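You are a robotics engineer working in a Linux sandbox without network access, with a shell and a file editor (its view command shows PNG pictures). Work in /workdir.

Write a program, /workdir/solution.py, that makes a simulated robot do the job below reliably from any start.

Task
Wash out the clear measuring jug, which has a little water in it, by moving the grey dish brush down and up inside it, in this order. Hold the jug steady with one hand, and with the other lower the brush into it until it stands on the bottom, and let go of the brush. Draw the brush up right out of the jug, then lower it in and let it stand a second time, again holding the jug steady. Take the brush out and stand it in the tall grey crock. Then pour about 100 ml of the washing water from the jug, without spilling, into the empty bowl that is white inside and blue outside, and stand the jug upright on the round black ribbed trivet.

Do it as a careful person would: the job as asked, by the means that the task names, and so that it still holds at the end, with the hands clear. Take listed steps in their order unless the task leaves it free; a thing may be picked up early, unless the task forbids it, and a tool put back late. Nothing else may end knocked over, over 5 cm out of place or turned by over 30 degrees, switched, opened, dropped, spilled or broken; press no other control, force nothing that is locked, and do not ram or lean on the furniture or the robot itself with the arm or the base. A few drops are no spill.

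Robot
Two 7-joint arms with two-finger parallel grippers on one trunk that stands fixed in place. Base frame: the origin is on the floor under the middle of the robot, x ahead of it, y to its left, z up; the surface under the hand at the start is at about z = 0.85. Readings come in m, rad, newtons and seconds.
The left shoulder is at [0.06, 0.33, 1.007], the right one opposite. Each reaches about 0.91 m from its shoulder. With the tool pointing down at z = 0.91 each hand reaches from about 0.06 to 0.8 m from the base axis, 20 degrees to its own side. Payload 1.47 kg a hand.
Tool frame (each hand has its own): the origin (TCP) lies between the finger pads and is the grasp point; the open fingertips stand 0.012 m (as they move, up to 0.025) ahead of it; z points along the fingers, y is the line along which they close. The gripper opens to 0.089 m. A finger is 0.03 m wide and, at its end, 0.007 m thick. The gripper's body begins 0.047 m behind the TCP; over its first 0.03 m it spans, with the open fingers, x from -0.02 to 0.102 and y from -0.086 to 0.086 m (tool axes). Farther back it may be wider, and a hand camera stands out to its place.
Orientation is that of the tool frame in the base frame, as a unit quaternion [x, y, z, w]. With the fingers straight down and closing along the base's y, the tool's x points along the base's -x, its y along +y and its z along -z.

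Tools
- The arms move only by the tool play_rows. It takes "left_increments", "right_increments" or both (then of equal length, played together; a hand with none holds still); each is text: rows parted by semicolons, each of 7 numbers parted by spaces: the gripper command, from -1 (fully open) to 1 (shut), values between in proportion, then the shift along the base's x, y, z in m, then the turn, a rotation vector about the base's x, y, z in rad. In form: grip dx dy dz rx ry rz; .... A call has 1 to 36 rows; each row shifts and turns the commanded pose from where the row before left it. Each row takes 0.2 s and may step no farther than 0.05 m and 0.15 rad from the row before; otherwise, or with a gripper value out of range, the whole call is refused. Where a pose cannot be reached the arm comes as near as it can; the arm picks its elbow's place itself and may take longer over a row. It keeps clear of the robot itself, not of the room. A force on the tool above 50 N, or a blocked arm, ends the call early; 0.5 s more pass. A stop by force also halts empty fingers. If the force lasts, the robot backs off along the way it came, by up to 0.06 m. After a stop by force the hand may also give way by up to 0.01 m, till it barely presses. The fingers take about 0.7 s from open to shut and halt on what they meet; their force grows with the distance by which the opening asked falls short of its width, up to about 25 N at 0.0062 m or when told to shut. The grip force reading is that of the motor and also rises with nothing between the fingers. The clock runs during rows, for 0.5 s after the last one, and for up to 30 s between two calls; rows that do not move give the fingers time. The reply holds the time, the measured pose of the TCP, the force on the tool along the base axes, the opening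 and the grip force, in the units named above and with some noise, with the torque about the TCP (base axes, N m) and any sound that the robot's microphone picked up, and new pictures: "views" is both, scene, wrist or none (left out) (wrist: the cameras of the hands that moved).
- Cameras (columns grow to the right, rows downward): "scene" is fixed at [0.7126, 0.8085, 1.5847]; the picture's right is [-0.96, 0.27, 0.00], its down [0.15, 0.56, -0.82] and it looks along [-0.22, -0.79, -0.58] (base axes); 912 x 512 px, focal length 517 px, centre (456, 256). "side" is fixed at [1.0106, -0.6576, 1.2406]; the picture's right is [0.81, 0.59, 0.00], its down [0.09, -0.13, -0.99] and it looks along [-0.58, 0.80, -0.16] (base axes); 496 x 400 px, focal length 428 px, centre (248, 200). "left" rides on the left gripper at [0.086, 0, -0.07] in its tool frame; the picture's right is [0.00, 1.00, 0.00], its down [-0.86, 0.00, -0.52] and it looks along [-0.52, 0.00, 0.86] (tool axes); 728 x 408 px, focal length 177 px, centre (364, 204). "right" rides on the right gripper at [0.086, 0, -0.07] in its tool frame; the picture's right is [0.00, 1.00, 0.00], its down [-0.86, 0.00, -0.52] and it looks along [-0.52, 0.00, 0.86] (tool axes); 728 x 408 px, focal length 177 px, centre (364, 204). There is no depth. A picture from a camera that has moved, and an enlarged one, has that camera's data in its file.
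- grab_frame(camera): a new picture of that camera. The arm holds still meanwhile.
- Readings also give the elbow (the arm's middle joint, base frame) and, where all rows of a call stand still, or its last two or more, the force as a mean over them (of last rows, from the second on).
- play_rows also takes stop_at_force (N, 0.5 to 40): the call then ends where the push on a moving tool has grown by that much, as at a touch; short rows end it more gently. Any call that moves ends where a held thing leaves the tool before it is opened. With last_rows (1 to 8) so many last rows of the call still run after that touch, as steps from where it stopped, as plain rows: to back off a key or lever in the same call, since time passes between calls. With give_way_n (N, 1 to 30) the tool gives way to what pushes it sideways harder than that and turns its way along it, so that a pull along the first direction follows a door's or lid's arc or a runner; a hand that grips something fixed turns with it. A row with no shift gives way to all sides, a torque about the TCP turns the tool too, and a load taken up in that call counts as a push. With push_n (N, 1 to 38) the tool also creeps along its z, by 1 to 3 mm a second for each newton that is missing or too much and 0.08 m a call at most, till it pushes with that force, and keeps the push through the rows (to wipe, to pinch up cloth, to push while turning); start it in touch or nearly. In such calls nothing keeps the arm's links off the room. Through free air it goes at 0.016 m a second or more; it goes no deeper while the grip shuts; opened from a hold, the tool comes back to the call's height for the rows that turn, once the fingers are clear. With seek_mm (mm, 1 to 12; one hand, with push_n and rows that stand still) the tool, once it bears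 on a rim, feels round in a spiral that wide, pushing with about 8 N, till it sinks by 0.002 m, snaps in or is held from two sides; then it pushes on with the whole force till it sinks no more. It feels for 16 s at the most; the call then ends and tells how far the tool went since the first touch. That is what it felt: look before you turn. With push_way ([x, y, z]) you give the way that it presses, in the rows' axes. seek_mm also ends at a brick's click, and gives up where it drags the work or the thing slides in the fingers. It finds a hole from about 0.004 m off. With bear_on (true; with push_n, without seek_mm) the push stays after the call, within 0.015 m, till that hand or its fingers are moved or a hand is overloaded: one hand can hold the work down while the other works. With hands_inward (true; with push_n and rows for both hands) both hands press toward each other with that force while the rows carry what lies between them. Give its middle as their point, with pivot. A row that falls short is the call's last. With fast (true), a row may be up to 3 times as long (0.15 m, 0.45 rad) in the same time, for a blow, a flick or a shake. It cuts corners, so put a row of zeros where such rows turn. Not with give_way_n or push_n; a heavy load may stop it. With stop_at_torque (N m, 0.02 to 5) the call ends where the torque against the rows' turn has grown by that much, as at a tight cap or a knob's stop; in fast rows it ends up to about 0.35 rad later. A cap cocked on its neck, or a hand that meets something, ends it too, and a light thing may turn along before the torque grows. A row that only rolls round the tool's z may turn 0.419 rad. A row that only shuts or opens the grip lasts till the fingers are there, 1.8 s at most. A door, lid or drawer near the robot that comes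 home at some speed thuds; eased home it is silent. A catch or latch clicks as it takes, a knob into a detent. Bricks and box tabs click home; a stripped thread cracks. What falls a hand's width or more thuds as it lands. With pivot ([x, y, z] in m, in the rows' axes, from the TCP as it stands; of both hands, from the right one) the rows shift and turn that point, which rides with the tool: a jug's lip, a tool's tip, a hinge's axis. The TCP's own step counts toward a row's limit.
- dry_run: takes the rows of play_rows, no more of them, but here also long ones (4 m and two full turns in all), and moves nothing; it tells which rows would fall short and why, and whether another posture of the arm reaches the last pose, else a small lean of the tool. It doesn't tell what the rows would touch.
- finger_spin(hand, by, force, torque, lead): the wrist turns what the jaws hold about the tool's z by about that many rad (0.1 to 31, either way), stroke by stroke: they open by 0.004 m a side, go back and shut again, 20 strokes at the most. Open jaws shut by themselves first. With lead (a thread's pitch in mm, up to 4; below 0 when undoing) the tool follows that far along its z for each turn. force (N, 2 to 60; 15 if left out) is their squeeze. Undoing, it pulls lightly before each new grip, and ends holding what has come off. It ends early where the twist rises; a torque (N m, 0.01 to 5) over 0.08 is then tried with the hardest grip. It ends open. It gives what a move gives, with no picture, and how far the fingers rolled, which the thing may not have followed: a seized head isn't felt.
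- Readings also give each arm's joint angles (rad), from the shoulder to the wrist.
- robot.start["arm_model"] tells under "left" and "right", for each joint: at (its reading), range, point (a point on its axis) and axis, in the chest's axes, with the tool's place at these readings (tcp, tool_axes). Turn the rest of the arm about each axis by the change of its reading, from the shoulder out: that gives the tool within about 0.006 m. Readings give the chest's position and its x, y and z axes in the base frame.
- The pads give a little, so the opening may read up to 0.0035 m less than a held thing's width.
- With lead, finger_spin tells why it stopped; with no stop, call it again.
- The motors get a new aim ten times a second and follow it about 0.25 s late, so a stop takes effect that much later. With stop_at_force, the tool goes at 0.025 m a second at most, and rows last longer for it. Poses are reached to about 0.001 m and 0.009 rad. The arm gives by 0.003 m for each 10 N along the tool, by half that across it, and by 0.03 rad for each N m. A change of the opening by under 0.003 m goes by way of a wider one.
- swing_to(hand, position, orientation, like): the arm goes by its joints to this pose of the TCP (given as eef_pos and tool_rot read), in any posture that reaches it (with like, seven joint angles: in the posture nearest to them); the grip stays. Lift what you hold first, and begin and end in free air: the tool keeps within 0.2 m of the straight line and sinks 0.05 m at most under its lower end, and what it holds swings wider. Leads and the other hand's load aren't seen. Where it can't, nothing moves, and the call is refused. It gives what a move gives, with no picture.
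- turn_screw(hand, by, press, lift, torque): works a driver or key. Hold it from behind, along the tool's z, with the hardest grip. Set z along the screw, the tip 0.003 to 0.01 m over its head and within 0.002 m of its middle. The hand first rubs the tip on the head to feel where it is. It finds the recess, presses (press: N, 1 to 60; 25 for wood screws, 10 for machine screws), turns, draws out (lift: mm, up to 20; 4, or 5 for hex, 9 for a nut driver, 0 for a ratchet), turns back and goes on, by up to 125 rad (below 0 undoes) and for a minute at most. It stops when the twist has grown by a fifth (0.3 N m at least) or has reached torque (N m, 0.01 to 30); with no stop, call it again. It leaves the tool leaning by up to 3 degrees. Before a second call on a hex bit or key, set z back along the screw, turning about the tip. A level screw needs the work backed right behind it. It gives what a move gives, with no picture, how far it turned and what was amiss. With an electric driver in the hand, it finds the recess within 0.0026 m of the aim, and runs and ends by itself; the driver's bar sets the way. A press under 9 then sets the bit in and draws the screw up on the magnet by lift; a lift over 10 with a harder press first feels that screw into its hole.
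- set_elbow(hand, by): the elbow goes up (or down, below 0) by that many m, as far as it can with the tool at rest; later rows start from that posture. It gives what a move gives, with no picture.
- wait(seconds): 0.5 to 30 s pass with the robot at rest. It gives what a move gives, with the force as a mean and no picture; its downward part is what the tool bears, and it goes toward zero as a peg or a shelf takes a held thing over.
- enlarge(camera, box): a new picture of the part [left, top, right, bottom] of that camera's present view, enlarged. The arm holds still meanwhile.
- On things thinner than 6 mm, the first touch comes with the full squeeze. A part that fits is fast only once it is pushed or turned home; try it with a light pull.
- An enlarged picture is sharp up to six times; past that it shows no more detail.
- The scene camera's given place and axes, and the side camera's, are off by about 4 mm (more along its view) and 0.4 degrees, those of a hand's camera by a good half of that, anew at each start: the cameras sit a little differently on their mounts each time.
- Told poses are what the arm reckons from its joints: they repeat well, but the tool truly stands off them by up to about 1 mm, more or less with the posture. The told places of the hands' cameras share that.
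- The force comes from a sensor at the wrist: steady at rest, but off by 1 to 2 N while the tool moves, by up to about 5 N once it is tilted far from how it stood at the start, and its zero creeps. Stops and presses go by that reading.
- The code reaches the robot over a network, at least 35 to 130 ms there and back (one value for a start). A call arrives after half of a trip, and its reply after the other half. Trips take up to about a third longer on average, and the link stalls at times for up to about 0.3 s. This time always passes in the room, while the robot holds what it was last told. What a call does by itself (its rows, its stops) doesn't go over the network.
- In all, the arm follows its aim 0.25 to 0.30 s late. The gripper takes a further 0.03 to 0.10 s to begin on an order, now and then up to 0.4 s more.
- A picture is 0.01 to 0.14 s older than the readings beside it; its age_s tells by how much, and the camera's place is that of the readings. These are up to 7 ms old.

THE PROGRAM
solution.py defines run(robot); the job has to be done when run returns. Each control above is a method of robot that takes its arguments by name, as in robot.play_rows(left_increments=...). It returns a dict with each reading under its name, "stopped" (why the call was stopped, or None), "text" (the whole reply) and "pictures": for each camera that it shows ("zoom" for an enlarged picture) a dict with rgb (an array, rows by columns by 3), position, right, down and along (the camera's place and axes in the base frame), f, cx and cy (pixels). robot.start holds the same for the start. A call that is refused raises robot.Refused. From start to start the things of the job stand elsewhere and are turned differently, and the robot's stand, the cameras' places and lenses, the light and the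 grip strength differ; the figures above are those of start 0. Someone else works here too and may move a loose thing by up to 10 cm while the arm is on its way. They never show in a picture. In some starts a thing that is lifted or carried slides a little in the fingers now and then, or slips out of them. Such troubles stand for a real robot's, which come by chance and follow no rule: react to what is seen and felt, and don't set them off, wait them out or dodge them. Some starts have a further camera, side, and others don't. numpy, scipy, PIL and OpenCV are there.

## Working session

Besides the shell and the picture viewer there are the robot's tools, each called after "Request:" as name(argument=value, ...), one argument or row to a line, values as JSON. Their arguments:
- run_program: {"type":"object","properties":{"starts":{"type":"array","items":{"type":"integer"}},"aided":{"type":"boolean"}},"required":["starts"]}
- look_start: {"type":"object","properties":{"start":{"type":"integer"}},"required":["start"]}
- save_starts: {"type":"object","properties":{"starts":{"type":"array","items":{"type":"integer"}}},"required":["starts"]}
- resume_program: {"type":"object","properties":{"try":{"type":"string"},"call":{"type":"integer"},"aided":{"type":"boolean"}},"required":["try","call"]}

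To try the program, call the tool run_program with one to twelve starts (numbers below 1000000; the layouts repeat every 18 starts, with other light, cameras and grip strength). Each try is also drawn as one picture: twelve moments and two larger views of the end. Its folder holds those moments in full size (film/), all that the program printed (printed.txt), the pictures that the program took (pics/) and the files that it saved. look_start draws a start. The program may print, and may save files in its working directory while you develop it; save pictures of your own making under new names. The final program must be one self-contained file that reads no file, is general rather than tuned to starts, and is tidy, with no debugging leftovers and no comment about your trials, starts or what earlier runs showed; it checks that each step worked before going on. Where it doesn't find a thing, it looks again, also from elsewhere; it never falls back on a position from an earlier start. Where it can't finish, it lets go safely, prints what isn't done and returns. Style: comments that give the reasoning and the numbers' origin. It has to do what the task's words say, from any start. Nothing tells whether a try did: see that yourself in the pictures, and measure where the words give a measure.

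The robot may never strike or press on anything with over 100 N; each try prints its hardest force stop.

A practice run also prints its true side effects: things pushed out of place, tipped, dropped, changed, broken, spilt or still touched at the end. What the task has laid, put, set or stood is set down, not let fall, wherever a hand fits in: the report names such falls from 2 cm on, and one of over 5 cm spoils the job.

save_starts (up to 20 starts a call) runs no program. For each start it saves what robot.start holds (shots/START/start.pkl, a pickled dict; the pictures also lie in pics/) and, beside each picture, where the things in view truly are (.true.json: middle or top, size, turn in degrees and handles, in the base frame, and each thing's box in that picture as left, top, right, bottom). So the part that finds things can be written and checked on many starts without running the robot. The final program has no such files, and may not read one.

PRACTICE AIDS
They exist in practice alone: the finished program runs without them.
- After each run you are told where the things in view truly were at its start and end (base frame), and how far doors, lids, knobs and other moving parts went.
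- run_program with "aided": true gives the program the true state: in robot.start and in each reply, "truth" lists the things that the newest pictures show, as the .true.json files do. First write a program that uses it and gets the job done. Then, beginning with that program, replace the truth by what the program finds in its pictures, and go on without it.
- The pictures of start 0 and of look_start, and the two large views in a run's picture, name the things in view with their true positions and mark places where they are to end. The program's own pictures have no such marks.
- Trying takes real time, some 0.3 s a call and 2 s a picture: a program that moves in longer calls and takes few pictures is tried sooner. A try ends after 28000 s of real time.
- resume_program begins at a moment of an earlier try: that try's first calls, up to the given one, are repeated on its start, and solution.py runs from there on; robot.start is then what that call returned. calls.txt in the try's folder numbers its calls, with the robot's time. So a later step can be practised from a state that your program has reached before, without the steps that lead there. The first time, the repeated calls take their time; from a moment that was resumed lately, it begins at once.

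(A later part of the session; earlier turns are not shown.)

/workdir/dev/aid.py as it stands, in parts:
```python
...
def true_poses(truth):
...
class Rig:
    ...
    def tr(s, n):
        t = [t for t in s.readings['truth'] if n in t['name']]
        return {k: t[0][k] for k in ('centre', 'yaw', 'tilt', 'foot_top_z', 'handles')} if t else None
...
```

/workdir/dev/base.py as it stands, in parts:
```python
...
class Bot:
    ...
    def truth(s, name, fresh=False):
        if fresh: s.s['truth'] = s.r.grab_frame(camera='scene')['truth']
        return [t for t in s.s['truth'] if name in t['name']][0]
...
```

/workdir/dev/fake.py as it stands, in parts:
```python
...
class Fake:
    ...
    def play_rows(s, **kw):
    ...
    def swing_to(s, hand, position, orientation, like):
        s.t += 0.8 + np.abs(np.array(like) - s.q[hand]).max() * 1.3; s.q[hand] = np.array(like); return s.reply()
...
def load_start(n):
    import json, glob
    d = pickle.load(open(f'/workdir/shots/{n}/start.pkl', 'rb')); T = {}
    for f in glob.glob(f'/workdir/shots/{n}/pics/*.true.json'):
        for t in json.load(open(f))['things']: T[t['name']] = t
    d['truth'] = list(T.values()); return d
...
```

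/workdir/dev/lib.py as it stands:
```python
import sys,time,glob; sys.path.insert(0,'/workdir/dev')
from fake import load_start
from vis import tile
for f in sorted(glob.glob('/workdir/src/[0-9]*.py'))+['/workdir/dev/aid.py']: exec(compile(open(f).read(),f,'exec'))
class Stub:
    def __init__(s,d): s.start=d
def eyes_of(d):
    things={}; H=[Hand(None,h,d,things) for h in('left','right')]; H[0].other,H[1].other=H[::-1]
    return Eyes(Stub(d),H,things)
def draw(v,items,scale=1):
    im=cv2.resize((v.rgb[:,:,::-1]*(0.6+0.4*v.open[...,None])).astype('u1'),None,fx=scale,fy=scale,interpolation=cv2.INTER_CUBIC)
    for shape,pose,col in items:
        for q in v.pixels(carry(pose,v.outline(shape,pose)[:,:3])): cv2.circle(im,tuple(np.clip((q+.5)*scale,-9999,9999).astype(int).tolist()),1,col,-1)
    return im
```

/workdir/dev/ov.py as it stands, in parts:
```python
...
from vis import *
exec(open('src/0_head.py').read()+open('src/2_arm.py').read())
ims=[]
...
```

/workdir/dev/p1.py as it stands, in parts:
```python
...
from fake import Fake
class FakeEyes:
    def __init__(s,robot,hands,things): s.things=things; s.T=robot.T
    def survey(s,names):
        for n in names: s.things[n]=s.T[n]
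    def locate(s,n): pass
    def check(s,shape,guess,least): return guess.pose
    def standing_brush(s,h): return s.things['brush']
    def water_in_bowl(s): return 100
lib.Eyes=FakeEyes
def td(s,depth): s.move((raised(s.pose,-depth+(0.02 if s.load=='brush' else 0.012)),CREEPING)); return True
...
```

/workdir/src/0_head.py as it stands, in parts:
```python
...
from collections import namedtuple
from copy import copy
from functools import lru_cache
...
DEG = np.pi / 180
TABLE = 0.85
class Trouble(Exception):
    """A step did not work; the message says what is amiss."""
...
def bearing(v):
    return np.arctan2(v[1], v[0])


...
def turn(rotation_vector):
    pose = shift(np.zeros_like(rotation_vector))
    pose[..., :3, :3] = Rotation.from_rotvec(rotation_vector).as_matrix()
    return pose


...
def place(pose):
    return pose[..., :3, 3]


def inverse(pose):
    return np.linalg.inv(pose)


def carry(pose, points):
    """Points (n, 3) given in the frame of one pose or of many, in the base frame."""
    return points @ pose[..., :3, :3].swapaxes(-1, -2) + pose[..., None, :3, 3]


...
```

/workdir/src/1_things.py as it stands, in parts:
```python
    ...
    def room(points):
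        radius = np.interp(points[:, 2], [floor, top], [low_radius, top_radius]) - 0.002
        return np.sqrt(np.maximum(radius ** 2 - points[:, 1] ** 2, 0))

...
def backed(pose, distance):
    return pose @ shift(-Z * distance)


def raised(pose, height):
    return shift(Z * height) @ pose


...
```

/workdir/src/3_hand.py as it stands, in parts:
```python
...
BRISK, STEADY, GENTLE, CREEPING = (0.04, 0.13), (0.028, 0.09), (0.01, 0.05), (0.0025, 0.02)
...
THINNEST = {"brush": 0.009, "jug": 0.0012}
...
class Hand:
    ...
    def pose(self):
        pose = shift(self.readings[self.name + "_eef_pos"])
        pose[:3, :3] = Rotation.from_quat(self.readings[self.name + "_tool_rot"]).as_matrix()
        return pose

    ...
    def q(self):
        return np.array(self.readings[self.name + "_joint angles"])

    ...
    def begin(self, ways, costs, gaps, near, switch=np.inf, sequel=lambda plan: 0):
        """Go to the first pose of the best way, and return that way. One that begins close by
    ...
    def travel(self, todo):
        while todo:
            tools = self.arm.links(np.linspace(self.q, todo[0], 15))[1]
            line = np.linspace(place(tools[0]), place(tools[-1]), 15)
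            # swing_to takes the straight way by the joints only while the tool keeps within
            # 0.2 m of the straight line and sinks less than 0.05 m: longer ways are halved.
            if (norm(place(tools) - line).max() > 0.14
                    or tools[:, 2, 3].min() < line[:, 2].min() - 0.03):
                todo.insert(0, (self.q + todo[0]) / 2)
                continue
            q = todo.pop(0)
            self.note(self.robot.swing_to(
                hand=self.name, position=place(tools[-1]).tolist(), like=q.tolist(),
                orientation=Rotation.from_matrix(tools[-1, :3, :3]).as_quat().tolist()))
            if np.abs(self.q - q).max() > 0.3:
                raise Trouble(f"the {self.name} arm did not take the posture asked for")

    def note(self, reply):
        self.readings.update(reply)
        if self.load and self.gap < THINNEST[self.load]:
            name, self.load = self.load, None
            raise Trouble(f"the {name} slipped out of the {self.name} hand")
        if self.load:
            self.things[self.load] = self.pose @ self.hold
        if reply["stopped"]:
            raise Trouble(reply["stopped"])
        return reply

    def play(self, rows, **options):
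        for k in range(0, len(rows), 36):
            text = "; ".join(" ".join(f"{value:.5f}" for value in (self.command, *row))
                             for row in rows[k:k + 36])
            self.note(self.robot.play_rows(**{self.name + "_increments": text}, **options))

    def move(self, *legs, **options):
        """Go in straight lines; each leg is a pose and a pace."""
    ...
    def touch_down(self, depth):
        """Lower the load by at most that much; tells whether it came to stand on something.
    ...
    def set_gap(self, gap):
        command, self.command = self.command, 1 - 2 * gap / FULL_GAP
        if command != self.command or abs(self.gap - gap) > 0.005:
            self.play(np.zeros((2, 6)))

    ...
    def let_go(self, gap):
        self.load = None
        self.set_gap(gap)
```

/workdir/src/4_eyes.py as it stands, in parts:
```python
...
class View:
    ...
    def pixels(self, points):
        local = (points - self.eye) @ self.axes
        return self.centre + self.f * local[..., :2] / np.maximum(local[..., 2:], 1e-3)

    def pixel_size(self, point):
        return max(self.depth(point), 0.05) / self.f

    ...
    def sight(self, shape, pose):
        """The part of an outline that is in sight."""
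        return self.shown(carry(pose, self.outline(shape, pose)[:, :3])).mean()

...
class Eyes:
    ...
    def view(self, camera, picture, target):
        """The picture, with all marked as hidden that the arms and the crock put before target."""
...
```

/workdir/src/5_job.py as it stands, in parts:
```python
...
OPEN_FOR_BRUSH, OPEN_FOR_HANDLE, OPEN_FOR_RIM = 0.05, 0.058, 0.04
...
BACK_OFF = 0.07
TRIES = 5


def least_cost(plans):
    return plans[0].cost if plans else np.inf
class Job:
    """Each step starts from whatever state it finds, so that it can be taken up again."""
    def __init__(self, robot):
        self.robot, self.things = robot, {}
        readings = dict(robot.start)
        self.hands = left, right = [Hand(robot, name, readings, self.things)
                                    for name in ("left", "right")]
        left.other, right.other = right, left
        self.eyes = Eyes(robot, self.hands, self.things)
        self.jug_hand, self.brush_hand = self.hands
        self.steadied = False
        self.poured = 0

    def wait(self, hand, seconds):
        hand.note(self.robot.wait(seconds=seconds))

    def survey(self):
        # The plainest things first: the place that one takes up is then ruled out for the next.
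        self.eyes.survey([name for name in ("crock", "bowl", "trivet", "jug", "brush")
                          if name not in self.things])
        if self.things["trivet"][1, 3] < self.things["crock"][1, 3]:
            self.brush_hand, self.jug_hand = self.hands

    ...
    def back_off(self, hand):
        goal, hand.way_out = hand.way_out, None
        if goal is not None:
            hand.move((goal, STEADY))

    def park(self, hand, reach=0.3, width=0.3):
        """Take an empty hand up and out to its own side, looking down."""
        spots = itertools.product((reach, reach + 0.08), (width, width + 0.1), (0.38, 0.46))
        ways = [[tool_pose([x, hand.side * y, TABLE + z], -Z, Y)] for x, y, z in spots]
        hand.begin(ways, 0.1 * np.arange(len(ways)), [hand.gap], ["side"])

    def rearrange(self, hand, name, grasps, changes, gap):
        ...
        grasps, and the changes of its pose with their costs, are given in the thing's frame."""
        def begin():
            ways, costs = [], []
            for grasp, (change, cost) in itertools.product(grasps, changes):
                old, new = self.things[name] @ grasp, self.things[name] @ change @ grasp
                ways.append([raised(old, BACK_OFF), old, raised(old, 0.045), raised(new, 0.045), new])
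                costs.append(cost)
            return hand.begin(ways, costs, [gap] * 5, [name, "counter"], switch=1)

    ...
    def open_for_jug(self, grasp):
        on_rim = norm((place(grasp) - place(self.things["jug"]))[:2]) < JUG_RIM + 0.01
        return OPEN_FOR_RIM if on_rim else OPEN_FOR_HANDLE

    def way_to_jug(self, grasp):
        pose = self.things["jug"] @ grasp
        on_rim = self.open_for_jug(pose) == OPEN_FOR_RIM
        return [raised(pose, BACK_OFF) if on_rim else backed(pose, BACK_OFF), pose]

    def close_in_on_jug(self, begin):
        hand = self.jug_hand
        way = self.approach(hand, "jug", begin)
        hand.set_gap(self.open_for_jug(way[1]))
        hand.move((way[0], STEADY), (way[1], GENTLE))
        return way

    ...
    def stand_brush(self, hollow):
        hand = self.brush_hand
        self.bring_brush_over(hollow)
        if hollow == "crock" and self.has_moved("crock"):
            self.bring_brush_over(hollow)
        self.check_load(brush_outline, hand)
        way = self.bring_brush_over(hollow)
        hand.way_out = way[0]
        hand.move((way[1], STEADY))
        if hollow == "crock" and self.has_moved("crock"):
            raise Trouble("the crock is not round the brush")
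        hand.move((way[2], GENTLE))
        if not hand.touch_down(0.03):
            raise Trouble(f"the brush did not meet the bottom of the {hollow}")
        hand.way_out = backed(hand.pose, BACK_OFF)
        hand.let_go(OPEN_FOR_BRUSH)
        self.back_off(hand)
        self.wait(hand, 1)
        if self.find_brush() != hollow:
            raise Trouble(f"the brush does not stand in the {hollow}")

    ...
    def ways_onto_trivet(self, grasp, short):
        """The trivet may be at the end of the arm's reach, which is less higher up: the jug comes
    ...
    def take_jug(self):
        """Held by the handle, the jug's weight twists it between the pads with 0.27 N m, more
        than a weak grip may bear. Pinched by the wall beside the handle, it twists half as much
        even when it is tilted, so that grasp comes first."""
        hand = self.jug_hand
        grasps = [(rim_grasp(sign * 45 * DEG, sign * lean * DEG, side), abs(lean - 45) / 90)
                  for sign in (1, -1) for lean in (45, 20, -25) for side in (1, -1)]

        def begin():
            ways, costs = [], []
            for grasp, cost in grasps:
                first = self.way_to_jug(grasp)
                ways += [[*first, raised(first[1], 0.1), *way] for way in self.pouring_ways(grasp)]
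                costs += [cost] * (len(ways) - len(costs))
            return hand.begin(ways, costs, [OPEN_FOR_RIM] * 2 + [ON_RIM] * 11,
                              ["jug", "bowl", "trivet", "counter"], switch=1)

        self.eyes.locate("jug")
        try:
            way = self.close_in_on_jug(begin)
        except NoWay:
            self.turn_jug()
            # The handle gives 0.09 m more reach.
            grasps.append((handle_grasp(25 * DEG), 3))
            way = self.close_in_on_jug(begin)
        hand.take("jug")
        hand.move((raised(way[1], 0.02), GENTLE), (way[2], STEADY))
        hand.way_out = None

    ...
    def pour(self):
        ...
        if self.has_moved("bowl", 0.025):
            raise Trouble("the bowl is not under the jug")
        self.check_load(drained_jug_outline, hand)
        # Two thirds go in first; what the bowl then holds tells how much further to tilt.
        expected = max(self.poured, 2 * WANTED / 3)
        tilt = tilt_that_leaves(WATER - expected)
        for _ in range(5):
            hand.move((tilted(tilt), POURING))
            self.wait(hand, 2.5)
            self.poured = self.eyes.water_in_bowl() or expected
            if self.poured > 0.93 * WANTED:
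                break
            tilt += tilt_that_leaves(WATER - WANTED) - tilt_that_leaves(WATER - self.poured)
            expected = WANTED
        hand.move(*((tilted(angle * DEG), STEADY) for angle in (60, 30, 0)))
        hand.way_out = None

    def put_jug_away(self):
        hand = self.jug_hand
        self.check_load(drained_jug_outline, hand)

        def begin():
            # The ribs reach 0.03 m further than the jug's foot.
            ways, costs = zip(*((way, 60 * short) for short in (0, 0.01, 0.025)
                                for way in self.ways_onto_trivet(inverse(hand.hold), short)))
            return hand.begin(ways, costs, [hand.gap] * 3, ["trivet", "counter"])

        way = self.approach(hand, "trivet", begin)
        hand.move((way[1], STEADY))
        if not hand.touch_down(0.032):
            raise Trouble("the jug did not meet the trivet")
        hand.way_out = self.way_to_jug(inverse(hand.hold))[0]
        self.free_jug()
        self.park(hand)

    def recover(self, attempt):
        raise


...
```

```bash
cd /workdir; python3 - <<'E'
p='src/5_job.py'; s=open(p).read()
s=s.replace('''        on_rim = self.open_for_jug(pose) == OPEN_FOR_RIM
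        return [raised(pose, BACK_OFF) if on_rim else backed(pose, BACK_OFF), pose]''','''        return [backed(pose, BACK_OFF), pose]''')
s=s.replace('''            ways, costs = zip(*((way, 60 * short) for short in (0, 0.01, 0.025)
                                for way in self.ways_onto_trivet(inverse(hand.hold), short)))
            return hand.begin(ways, costs, [hand.gap] * 3, ["trivet", "counter"])''','''            ways, costs = zip(*((way + [backed(way[-1], BACK_OFF)], 60 * short)
                                for short in (0, 0.01, 0.025)
                                for way in self.ways_onto_trivet(inverse(hand.hold), short)))
            return hand.begin(ways, costs, [hand.gap] * 4, ["trivet", "counter"], switch=2)''')
s=s.replace("hand.way_out = self.way_to_jug(inverse(hand.hold))[0]","hand.way_out = backed(hand.pose, BACK_OFF)")
s=s.replace('''        def begin():
            ways, costs = [], []
            for grasp, cost in grasps:''','''        def begin(limit):
            ways, costs = [], []
            for grasp, cost in grasps:''')
s=s.replace('''["jug", "bowl", "trivet", "counter"], switch=1)''','''["jug", "bowl", "trivet", "counter"], switch=1,
                              sequel=lambda plan: 0 if plan.cost < limit else np.inf)''')
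s=s.replace('''            way = self.close_in_on_jug(begin)
        except NoWay:''','''            # A plan that costs over 2 has next to no reserve of reach or of room.
            way = self.close_in_on_jug(lambda: begin(2))
        except NoWay:''').replace('''3))
            way = self.close_in_on_jug(begin)''','''3))
            way = self.close_in_on_jug(lambda: begin(np.inf))''')
a=s.index('    def recover')
s=s[:a]+'''    # ----- When a step has not worked

    def recover(self, attempt):
        """Get clear of the things, and take the empty hands to where they see them anew."""
        if attempt > 1:
            self.steadied = False
        for hand in (self.brush_hand, self.jug_hand):
            if hand is self.jug_hand and self.steadied:
                continue
            with suppress(Trouble):
                if not hand.load:
                    hand.set_gap(min(hand.gap + 0.03, OPEN_FOR_HANDLE))
                self.back_off(hand)
            with suppress(Trouble):
                if not hand.load:
                    self.park(hand, *LOOKOUTS[attempt % len(LOOKOUTS)])

    def give_up(self):
        """Set down what the hands hold, if possible where it was first found, and withdraw."""
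        self.recover(TRIES)
        for hand in (hand for hand in self.hands if hand.load):
            with suppress(Trouble):
                ends = [self.origins[hand.load] @ turn(Z * yaw) @ inverse(hand.hold)
                        for yaw in np.arange(0, 360, 30) * DEG]
                way = hand.begin([[raised(end, 0.12), raised(end, 0.015)] for end in ends],
                                 [0] * len(ends), [hand.gap] * 2, ["counter"])
                hand.move((way[1], STEADY))
            with suppress(Trouble):
                hand.touch_down(hand.pose[2, 3] - TABLE)
            with suppress(Trouble):
                hand.way_out = backed(hand.pose, BACK_OFF)
                hand.let_go(OPEN_FOR_RIM)
        self.recover(TRIES)


def run(robot):
    job = Job(robot)
    steps = [(job.survey, "find the things"),
             (job.wash, "stand the brush in the jug"),
             (job.wash, "stand the brush in the jug a second time"),
             (job.put_brush_away, "stand the brush in the crock"),
             (job.pour, "pour 100 ml into the bowl"),
             (job.put_jug_away, "stand the jug on the trivet")]
    for k, (step, aim) in enumerate(steps):
        for attempt in range(TRIES):
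            try:
                if attempt:
                    job.recover(attempt)
                step()
                break
            except Trouble as trouble:
                print(f"Trying to {aim}: {trouble}.")
        else:
            job.give_up()
            print("Not done: " + "; ".join(aim for _, aim in steps[k:]) + ".")
            return
    print(f"Done; the bowl holds about {job.poured:.0f} ml.")
'''
s=s.replace("TRIES = 5\n","TRIES = 5\n# Where the hands look from after a step has failed: how far ahead, and how far to their side.\nLOOKOUTS = ((0.25, 0.45), (0.3, 0.3), (0.42, 0.17), (0.52, 0.35))\n")
s=s.replace('''        if self.things["trivet"][1, 3] <''','''        self.origins = dict(self.things)
        if self.things["trivet"][1, 3] <''').replace("self.robot, self.things = robot, {}","self.robot, self.things, self.origins = robot, {}, {}")
s=s.replace('''    def wait(self, hand, seconds):
        hand.note(self.robot.wait(seconds=seconds))

''','').replace("self.wait(hand, 1)",'hand.call("wait", seconds=1)').replace("self.wait(hand, 2.5)",'hand.call("wait", seconds=2.5)').replace("self.robot, self.things, self.origins = robot, {}, {}","self.things, self.origins = {}, {}")
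open(p,'w').write(s)
p='src/3_hand.py'; s=open(p).read()
a=s.index('    def note'); b=s.index('    def play')
s=s[:a]+'''    def call(self, control, **arguments):
        try:
            self.readings.update(getattr(self.robot, control)(**arguments))
        except self.robot.Refused as refusal:
            raise Trouble(f"{control} was refused: {refusal}") from None
        if self.load:
            self.things[self.load] = self.pose @ self.hold
            if self.gap < THINNEST[self.load]:
                name, self.load = self.load, None
                raise Trouble(f"the {name} slipped out of the {self.name} hand")
        if self.readings["stopped"]:
            raise Trouble(self.readings["stopped"])

'''+s[b:]
s=s.replace('''self.note(self.robot.play_rows(**{self.name + "_increments": text}, **options))''','''self.call("play_rows", **{self.name + "_increments": text}, **options)''')
s=s.replace('''            self.note(self.robot.swing_to(
                hand=self.name, position=place(tools[-1]).tolist(), like=q.tolist(),
                orientation=Rotation.from_matrix(tools[-1, :3, :3]).as_quat().tolist()))''','''            self.call("swing_to", hand=self.name, position=place(tools[-1]).tolist(), like=q.tolist(),
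                      orientation=Rotation.from_matrix(tools[-1, :3, :3]).as_quat().tolist())''')
open(p,'w').write(s)
p='src/0_head.py'; s=open(p).read()
s=s.replace("from copy import","from contextlib import suppress\nfrom copy import")
open(p,'w').write(s)
p='dev/p1.py'; s=open(p).read()
a=s.index('class FakeEyes'); b=s.index('lib.Eyes=')
s=s[:a]+'''class FakeEyes(Eyes):
    def survey(s,names):
        for n in names: s.things[n]=s.robot.T[n]
    def seen(s,tag,shape,pose):
        target=carry(pose,shape(Z)[:,:3]).mean(0); v=[s.view(c,p,target).sight(shape,pose) for c,p in s.plain.items()]
        f=[x.name for x in traceback.extract_stack() if x.name not in('seen','locate','has_moved','approach','check','check_load','standing_brush','find_brush','close_in_on_jug')][-1]
        if max(v)<float(os.environ.get('SEE',0.7)): LOG.append(f'<{tag}@{f[:7]} '+','.join('%d'%(x*10) for x in v)+'>')
    def locate(s,n): s.seen(n,LOOKS[n].shape,s.things[n])
    def check(s,shape,guess,least): s.seen('load',shape,guess.pose); return guess.pose
    def standing_brush(s,h): s.seen('in'+h,brush_outline if h=='jug' else tail_outline,s.things['brush']); return s.things['brush']
    def water_in_bowl(s): s.seen('water',bowl_outline,s.things['bowl']); return 100
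'''+s[b:]
open(p,'w').write(s)
E
cd dev; export OMP_NUM_THREADS=1; (python3 p1.py 0 9 > /tmp/a.txt 2>&1 & python3 p1.py 9 18 > /tmp/b.txt 2>&1; wait); cat /tmp/a.txt /tmp/b.txt | grep -v ^Done
```

```text
0 yaw 22 95 ok t=114 cpu=6 steady_j:32/1.7 bring_br:2/2.5 <load@stand_b 6,0,5> bring_br:2/2.1 bring_br:2/2.1 bring_br:2/2.1 take_jug:9/0.9 <load@pour 6,6,1> <load@put_jug 6,6,1>
1 yaw 82 -96 ok t=117 cpu=6 reach_ly:1/2.5 steady_j:0/0.4 steady_j:2/1.6 take_jug:9/0.7 <load@pour 4,5,0> <load@put_jug 5,5,0>
2 yaw 179 -111 ok t=123 cpu=6 reach_ly: rearrang:9/1.8 steady_j:0/0.1 steady_j:7/1.2 <load@stand_b 4,0,4> <crock@stand_b 5,3,0> take_jug:8/1.0
3 yaw 89 -77 ok t=115 cpu=6 steady_j:0/0.2 steady_j:2/1.5 <load@stand_b 6,0,5> take_jug:9/0.8 <load@pour 4,6,0>
4 yaw -165 155 ok t=110 cpu=7 steady_j:7/1.4 <load@stand_b 2,0,5> <load@stand_b 2,0,4> <load@stand_b 2,0,4> take_jug:6/0.9
5 yaw 90 -65 ok t=116 cpu=6 steady_j:0/0.4 steady_j:2/1.6 <load@stand_b 6,0,5> take_jug:9/0.8 <load@pour 5,6,0>
6 yaw -8 82 ok t=120 cpu=6 steady_j:11/1.8 bring_br:2/2.3 <load@stand_b 4,0,5> <crock@stand_b 6,6,0> take_jug:9/1.9 <load@pour 6,6,2> put_jug_:11/2.1
7 yaw -44 92 ok t=122 cpu=6 steady_j:38/1.7 bring_br:1/2.6[10] <load@stand_b 5,0,5> bring_br:1/2.0 bring_br:1/2.0 <load@stand_b 4,0,4> bring_br:1/2.0 <load@stand_b 5,0,4> take_jug:9/1.2 <load@pour 2,6,0> <load@pour 6,6,0> <load@put_jug 2,6,0>
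8 yaw 173 -94 ok t=111 cpu=6 steady_j:0/0.3 steady_j:7/1.2 <load@stand_b 6,0,4> <load@stand_b 4,0,4> take_jug:6/0.8
9 yaw 101 -78 ok t=115 cpu=6 steady_j:0/0.2 steady_j:2/1.6 <load@stand_b 6,0,5> take_jug:2/0.7 <load@pour 5,5,0>
10 yaw 174 112 ok t=110 cpu=6 steady_j:7/1.2 <load@stand_b 6,0,5> take_jug:8/0.8
11 yaw -146 -177 ok t=110 cpu=5 steady_j:7/1.2 <load@stand_b 5,0,5> <load@stand_b 5,0,4> <load@stand_b 5,0,4> take_jug:6/0.9
12 yaw -15 -80 ok t=127 cpu=6 steady_j:0/0.3 steady_j:28/1.7 bring_br:2/2.4 <load@stand_b 6,0,5> bring_br:2/2.1 bring_br:2/2.1 <load@stand_b 5,0,4> bring_br:2/2.1 <load@stand_b 4,3,4> take_jug: rearrang:197/3.4 take_jug:7/1.3 <load@pour 4,4,4>
13 yaw 90 3 ok t=116 cpu=6 steady_j:6/0.8 steady_j:2/1.5 take_jug:7/1.1 <load@pour 5,4,0>
14 yaw -114 118 ok t=113 cpu=7 steady_j:37/1.7 bring_br:2/2.4 <load@stand_b 6,0,4> bring_br:2/2.1 reach_st:6/2.1 bring_br:2/2.4 <load@stand_b 6,0,4> bring_br:2/2.4 reach_st:6/2.0 <load@stand_b 6,0,4> <crock@stand_b 6,1,0> take_jug:6/1.2
15 yaw 88 -59 ok t=114 cpu=6 steady_j:0/0.5 steady_j:2/1.6 <load@stand_b 6,0,5> take_jug:2/1.0
16 yaw 2 78 ok t=123 cpu=6 steady_j:28/1.7 bring_br:2/2.6 <load@stand_b 6,0,5> bring_br:2/2.3 bring_br:2/2.3 <load@stand_b 6,0,4> bring_br:2/2.3 <crock@put_bru 5,5,0> <load@stand_b 6,0,4> take_jug: rearrang:197/3.6 take_jug:7/1.4 <load@pour 5,4,0> <load@put_jug 5,4,1>
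17 yaw -22 -85 ok t=123 cpu=7 steady_j:0/0.2 steady_j:36/1.7 bring_br:2/2.3 <load@stand_b 6,0,5> bring_br:2/2.1 bring_br:2/2.1 bring_br:2/2.1 <crock@put_bru 0,3,0> take_jug: rearrang:246/2.8 take_jug:7/1.0 <load@pour 1,4,5> <load@put_jug 2,4,5> <trivet@put_jug 4,6,3>
```

```bash
cd /workdir; df -h . | tail -1; head -12 runs/004_start9/calls.txt | cut -c1-200; ls runs/004_start9/pics | head; cd dev; export OMP_NUM_THREADS=1; cat > t1.py <<'E'
from lib import *
for r in('004_start9','005_start8'):
    P=pickle.load(open(f'../runs/{r}/e.pkl','rb'))
    for k,p in P.items():
        t=[t for t in p['readings'].get('truth',[]) if ('brush' if '004' in r else 'jug') in t['name']]
        print(k,p['rgb'].shape,round(p['f']),np.round(p['position'],2),t[0] if t and k in('left180','above','rimheld45') else '')
E
python3 t1.py
```

```text
/dev/vda        252G  1.8G   80G   3% /
1 1.5 s play_rows
2 1.6 s grab_frame
3 5.1 s play_rows
4 6.9 s play_rows
5 9.1 s play_rows
6 9.2 s grab_frame
7 10.9 s swing_to
8 12.2 s swing_to
9 12.2 s grab_frame
10 14.7 s play_rows
11 16.2 s play_rows
12 16.3 s grab_frame
000_left.json
000_left.png
000_right.json
000_right.png
000_scene.json
000_scene.png
000_side.json
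000_side.png
002_right.json
002_right.png
hover (408, 728, 3) 177 [ 0.29 -0.1   1.27] 
lifted (408, 728, 3) 177 [0.32 0.07 1.1 ] 
jughover (408, 728, 3) 177 [0.49 0.23 1.12] 
jugheld (408, 728, 3) 177 [0.5  0.18 1.07] 
above180 (408, 728, 3) 177 [0.47 0.1  1.38] 
rest180 (408, 728, 3) 177 [0.59 0.07 1.22] 
scene180 (512, 912, 3) 1596 [ 0.98 -0.4   1.71] 
left180 (408, 728, 3) 177 [0.5  0.18 1.07] {'name': 'dish brush', 'centre': [0.543, 0.081, 0.968], 'size': [0.25, 0.05, 0.039], 'yaw': 164.0, 'tilt': 59, 'foot_top_z': [0.851, 1.086], 'handles': [[0.581, 0.071, 1.021]]}
above90 (408, 728, 3) 177 [0.51 0.05 1.37] 
rest90 (408, 728, 3) 177 [0.36 0.04 1.17] 
scene90 (512, 912, 3) 1596 [ 0.98 -0.4   1.71] 
left90 (408, 728, 3) 177 [0.5  0.18 1.07] 
above-90 (408, 728, 3) 177 [0.48 0.08 1.37] 
rest-90 (408, 728, 3) 177 [ 0.47 -0.07  1.17] 
scene-90 (512, 912, 3) 1596 [ 0.98 -0.4   1.71] 
left-90 (408, 728, 3) 177 [0.5  0.18 1.07] 
above0 (408, 728, 3) 177 [0.48 0.09 1.37] 
rimhover45 (408, 728, 3) 177 [0.53 0.09 1.05] 
rimheld45 (408, 728, 3) 177 [0.53 0.09 0.98] {'name': 'measuring jug', 'centre': [0.575, 0.195, 0.923], 'size': [0.173, 0.12, 0.145], 'yaw': 177.0, 'tilt': 1, 'foot_top_z': [0.849, 0.997], 'handles': [[0.495, 0.199, 0.931]]}
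rimhover0 (408, 728, 3) 177 [0.61 0.09 1.14] 
rimheld0 (408, 728, 3) 177 [0.61 0.09 1.07] 
held (408, 728, 3) 177 [0.47 0.2  1.06] 
water (408, 728, 3) 769 [0.47 0.2  1.06] 
over (408, 728, 3) 177 [0.26 0.35 1.18] 
bowl0 (512, 912, 3) 2852 [ 0.92 -0.41  1.74] 
left60 (408, 728, 3) 177 [0.34 0.49 1.18] 
bowl75 (512, 912, 3) 2852 [ 0.92 -0.41  1.74] 
bowl80 (512, 912, 3) 2852 [ 0.92 -0.41  1.74] 
left80 (408, 728, 3) 177 [0.38 0.55 1.15] 
bowl95 (512, 912, 3) 2852 [ 0.92 -0.41  1.74] 
over2 (408, 728, 3) 177 [0.27 0.35 1.18] 
trivet (408, 728, 3) 177 [0.72 0.34 1.17] 
```

```bash
cd /workdir/dev; export OMP_NUM_THREADS=1; grep -n "rest\|scene\|left'" e2.py | head -12; cat > t1.py <<'E'
from lib import *
def setup(n,P,keys):
    d=load_start(n); e=eyes_of(d); e.things.update(true_poses(d['truth']))
    def cu(shape,pose,radius=0):
        out=[]
        for k,c in keys:
            d.update({a:b for a,b in P[k]['readings'].items() if a.startswith(('left_','right_'))}); out.append(e.view(c,P[k],carry(pose,shape(Z)[:,:3]).mean(0)))
        e.V=out; return out
    e.close_ups=cu; return e
def crop(v,items,c,r,size=420):
    sc=size/(2*r/v.pixel_size(c)); im=draw(v,items,sc); p=((v.pixels(c)+.5)*sc); return cv2.getRectSubPix(im,(size,size),tuple(map(float,p)))
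if __name__=='__main__':
    P=pickle.load(open('../runs/004_start9/e.pkl','rb')); ims=[]
    for tag in('180','90','-90'):
        e=setup(9,P,[('scene'+tag,'scene'),('left'+tag,'left'),('rest'+tag,'right')]); t=time.time()
        p=e.standing_brush('jug'); tr=[t for t in P['left'+tag]['readings']['truth'] if 'brush' in t['name']][0]; p=e.last[1]
        print(tag,e.last[0],len(e.last[2]),carry(p,np.array([[0,0,.0195]]))[0]-tr['centre'],bearing(p[:3,0])/DEG,tr['yaw'],np.arccos(p[2,2])/DEG,tr['tilt'],time.time()-t)
        ims+=[crop(v,[(brush_outline,p,(0,0,255))],place(p),.15) for v in e.V]
    cv2.imwrite('../view/z.png',np.vstack([np.hstack(ims[k:k+3]) for k in(0,3,6)]))
    P=pickle.load(open('../runs/005_start8/e.pkl','rb'))
    for k in('0','75','80','95'):
        e=setup(8,P,[('bowl'+k,'scene')]); print(k,e.water_in_bowl(),e.last)
    e=setup(8,P,[('left80','left')]); e.last=0; print(e.water_in_bowl(),e.last)
E
python3 t1.py
```

```text
25:    g.grab('jughover', 'left')
27:    g.grab('jugheld', 'left')
29:        rest = leaning_brush('jug', roll * DEG); ways = []
33:            ways.append([up(0.22), up(0.07), J @ rest @ Gi, backed(J @ rest @ Gi, 0.06)])
40:        R.move((w[3], STEADY)); R.note(robot.wait(seconds=1.5)); g.grab(f'rest{roll}', 'right'); print('rest', g.tr('brush'))
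41:        g.zoom(f'scene{roll}', 'scene', place(T['jug']) + Z * 0.12, 0.16); g.grab(f'left{roll}', 'left')
180 0.47541310194553854 3 [-0.002  0.001 -0.003] 163.9705270968037 164.0 58.09160094770848 59 2.1522157192230225
90 0.5438438450128097 3 [-0.003  0.    -0.002] -1.1221031162959059 -2.0 113.50749936632967 112 2.082697868347168
-90 0.32093291245936134 2 [-0.003  0.005  0.002] 96.44661523832663 99.0 67.1918662878207 108 2.0681424140930176
0 None 0.0015678750707747936
75 35.09357424220912 0.046804166144513076
80 76.78042516974853 0.04775510204081632
95 116.70660141087892 0.04823529411764706
77.09129976180152 0.036670986863433314
```

View /workdir/view/z.png

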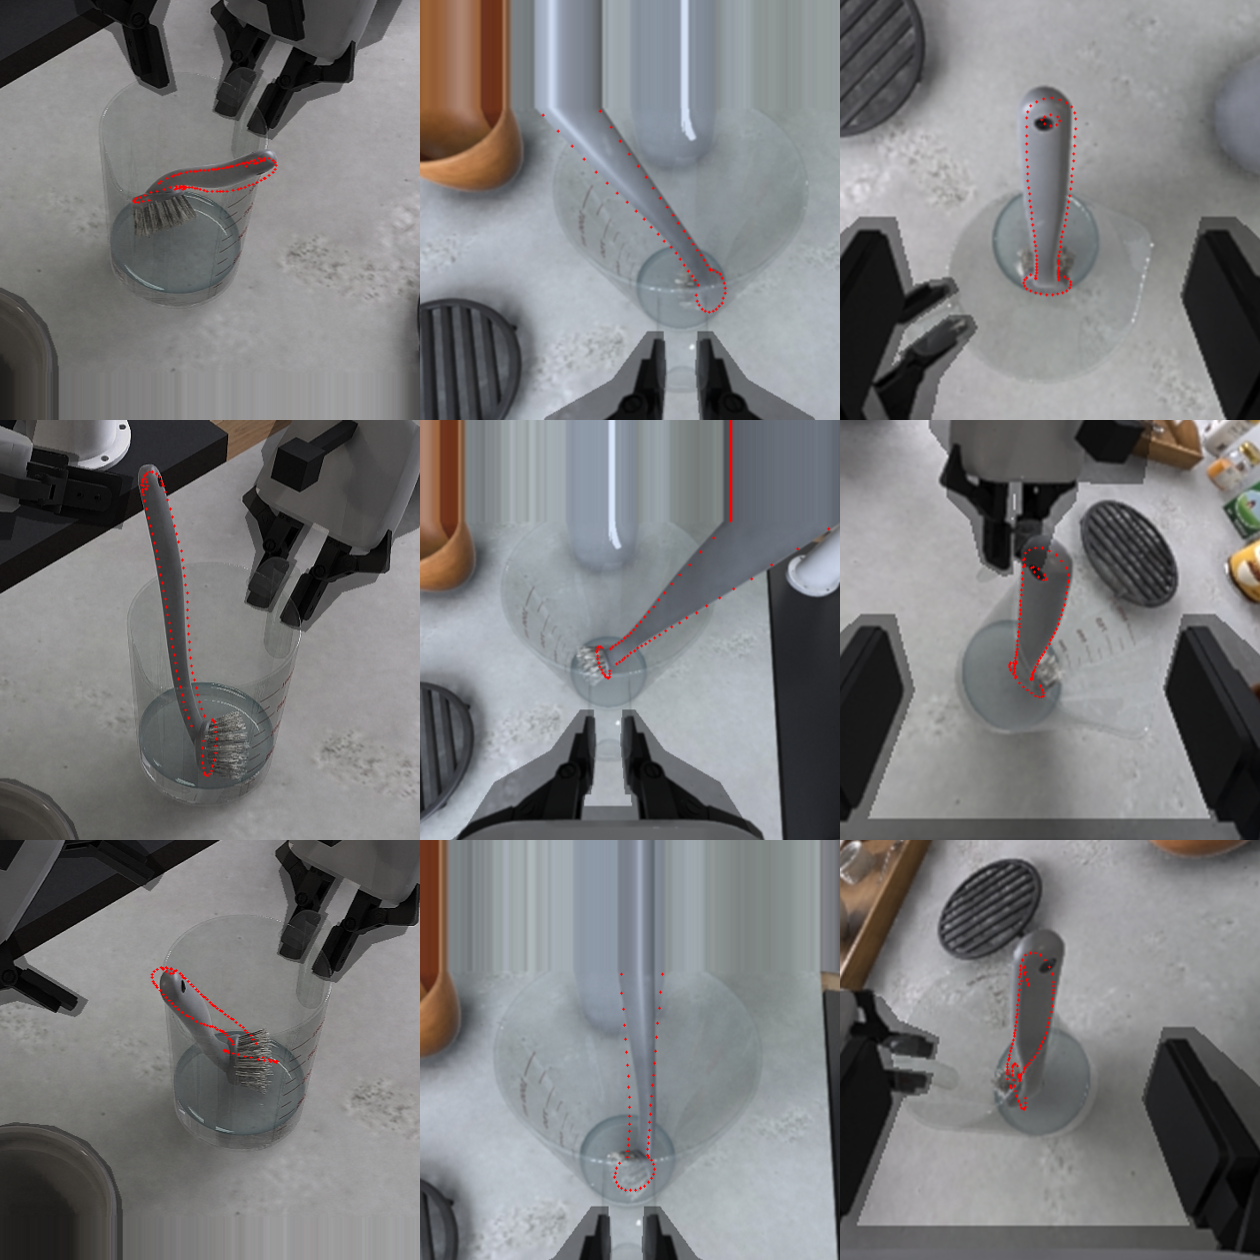

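```bash
cd /workdir; cat > dev/log.py <<'E'


# ---- dev wrapper: records every vision call and every robot call
import pickle, time, traceback
_run = run; REC = []; LOGF = open('log.txt', 'w'); _depth = [0]
class Proxy:
    def __init__(s, r): s.r = r; s.start = r.start; s.Refused = r.Refused; s.pics = []; s.truth = {t['name']: t for t in r.start.get('truth', [])[::-1]}
    def __getattr__(s, k):
        def f(**kw):
            where = '>'.join(x.name for x in traceback.extract_stack()[-9:-1] if x.name not in ('call', 'play', 'g', 'run', '<lambda>', '<listcomp>', 'main', '<module>'))
            o = getattr(s.r, k)(**kw)
            if k in ('grab_frame', 'enlarge'):
                p = dict(list(o['pictures'].values())[0]); p['rgb'] = cv2.imencode('.png', p['rgb'], [cv2.IMWRITE_PNG_COMPRESSION, 1])[1]; s.pics.append((kw['camera'], p))
                s.truth.update({t['name']: t for t in o.get('truth', [])[::-1]})
            else:
                print(o['clock'], k, where, 'gaps', o['left_finger_gap'], o['right_finger_gap'], 'F', o['left_wrist_force'], o['right_wrist_force'], o['stopped'] or '', o.get('heard') or '', file=LOGF, flush=True)
            return o
        return f
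def _wrap(name):
    fn = getattr(Eyes, name)
    def g(s, *a):
        if _depth[0]: return fn(s, *a)
        _depth[0] = 1; s.robot.pics = []; H = s.hands['left']; t = time.process_time()
        r = dict(name=name, args=[x.__name__ if callable(x) else vars(x) if isinstance(x, Guess) else x for x in a], things=dict(s.things), mounts=dict(s.mounts), state={k: v for k, v in vars(s).items() if isinstance(v, (bool, int, float))},
                 readings={k: v for k, v in H.readings.items() if k not in ('pictures', 'text')}, loads={k: (h.load, h.hold) for k, h in s.hands.items()}, where=[x.name for x in traceback.extract_stack()[-6:-1]], out='trouble')
        try: r['out'] = fn(s, *a); return r['out']
        finally:
            _depth[0] = 0; r.update(pics=s.robot.pics, truth=list(s.robot.truth.values()), after=dict(s.things), cpu=time.process_time() - t); REC.append(r)
            print('   look', len(REC) - 1, name, r['args'][:1], [c for c, _ in r['pics']], '%.1fs' % r['cpu'], r['out'] if np.ndim(r['out']) == 0 else 'pose', file=LOGF, flush=True)
    setattr(Eyes, name, g)
for _n in ('survey', 'locate', 'check', 'standing_brush', 'water_in_bowl'): _wrap(_n)
def run(robot):
    t = time.time()
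    try: _run(Proxy(robot))
    finally:
        pickle.dump(dict(plain={k: {**p, 'rgb': p['rgb']} for k, p in robot.start['pictures'].items()}, rec=REC), open('rec.pkl', 'wb')); print('real %.0f s, cpu %.0f s' % (time.time() - t, time.process_time()))
E
cat > dev/mk.sh <<'E'
#!/bin/sh
cd /workdir; cat src/[0-9]*.py dev/log.py > solution.py
E
chmod +x dev/mk.sh; dev/mk.sh
```

```text
(no output)
```

Request:
run_program(
  starts=[3,16],
  aided=true,
)

```text
start 3: the program ran to its end; ended at 227 s after 177 calls; force stops 0; side effects: spilled 9 ml or g; something was spilt; picture: runs/008_start3/film.png
truly, at the start (base frame, m): measuring jug middle [0.553, 0.144, 0.922], turned 89.0 degrees; dish brush middle [0.403, -0.129, 0.87], turned -77.0 degrees; utensil crock middle [0.639, -0.154, 0.93], turned 158.0 degrees; cereal bowl middle [0.467, 0.468, 0.884], turned 23.0 degrees; trivet top [0.787, 0.141, 0.868], turned -179.0 degrees
truly, at the end (base frame, m): measuring jug middle [0.78, 0.15, 0.94], turned 133.0 degrees; dish brush middle [0.634, -0.176, 0.977], turned 100.0 degrees; utensil crock middle [0.639, -0.154, 0.93], turned 158.0 degrees; cereal bowl middle [0.467, 0.468, 0.884], turned 23.0 degrees; trivet top [0.787, 0.141, 0.868], turned -179.0 degrees
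Trying to stand the brush in the jug: the brush slipped out of the right hand.
Trying to pour 100 ml into the bowl: the jug slipped out of the left hand.
Done; the bowl holds about 121 ml.
real 1077 s, cpu 35 s

start 16: the program ran to its end; ended at 175 s after 138 calls; force stops 0; side effects: none; picture: runs/008_start16/film.png
truly, at the start (base frame, m): measuring jug middle [0.585, 0.048, 0.922], turned 2.0 degrees; dish brush middle [0.36, -0.095, 0.87], turned 78.0 degrees; utensil crock middle [0.561, -0.12, 0.93], turned -148.0 degrees; cereal bowl middle [0.327, 0.3, 0.884], turned -128.0 degrees; trivet top [0.743, 0.298, 0.868], turned -16.0 degrees
truly, at the end (base frame, m): measuring jug middle [0.744, 0.311, 0.94], turned 88.0 degrees; dish brush middle [0.584, -0.129, 0.977], turned 165.0 degrees; utensil crock middle [0.561, -0.12, 0.93], turned -148.0 degrees; cereal bowl middle [0.327, 0.3, 0.884], turned -128.0 degrees; trivet top [0.743, 0.298, 0.868], turned -16.0 degrees
truly, parts that move: left hot plate heat dial turns from 210 (shut) to 0 (open) degrees: 210 at the start, 210 to 210 on the way, 210 at the end
Trying to stand the brush in the jug: swing_to was refused: it found no way there; nothing moved.
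Trying to pour 100 ml into the bowl: the right arm did not take the posture asked for.
Done; the bowl holds about 97 ml.
real 818 s, cpu 28 s
```

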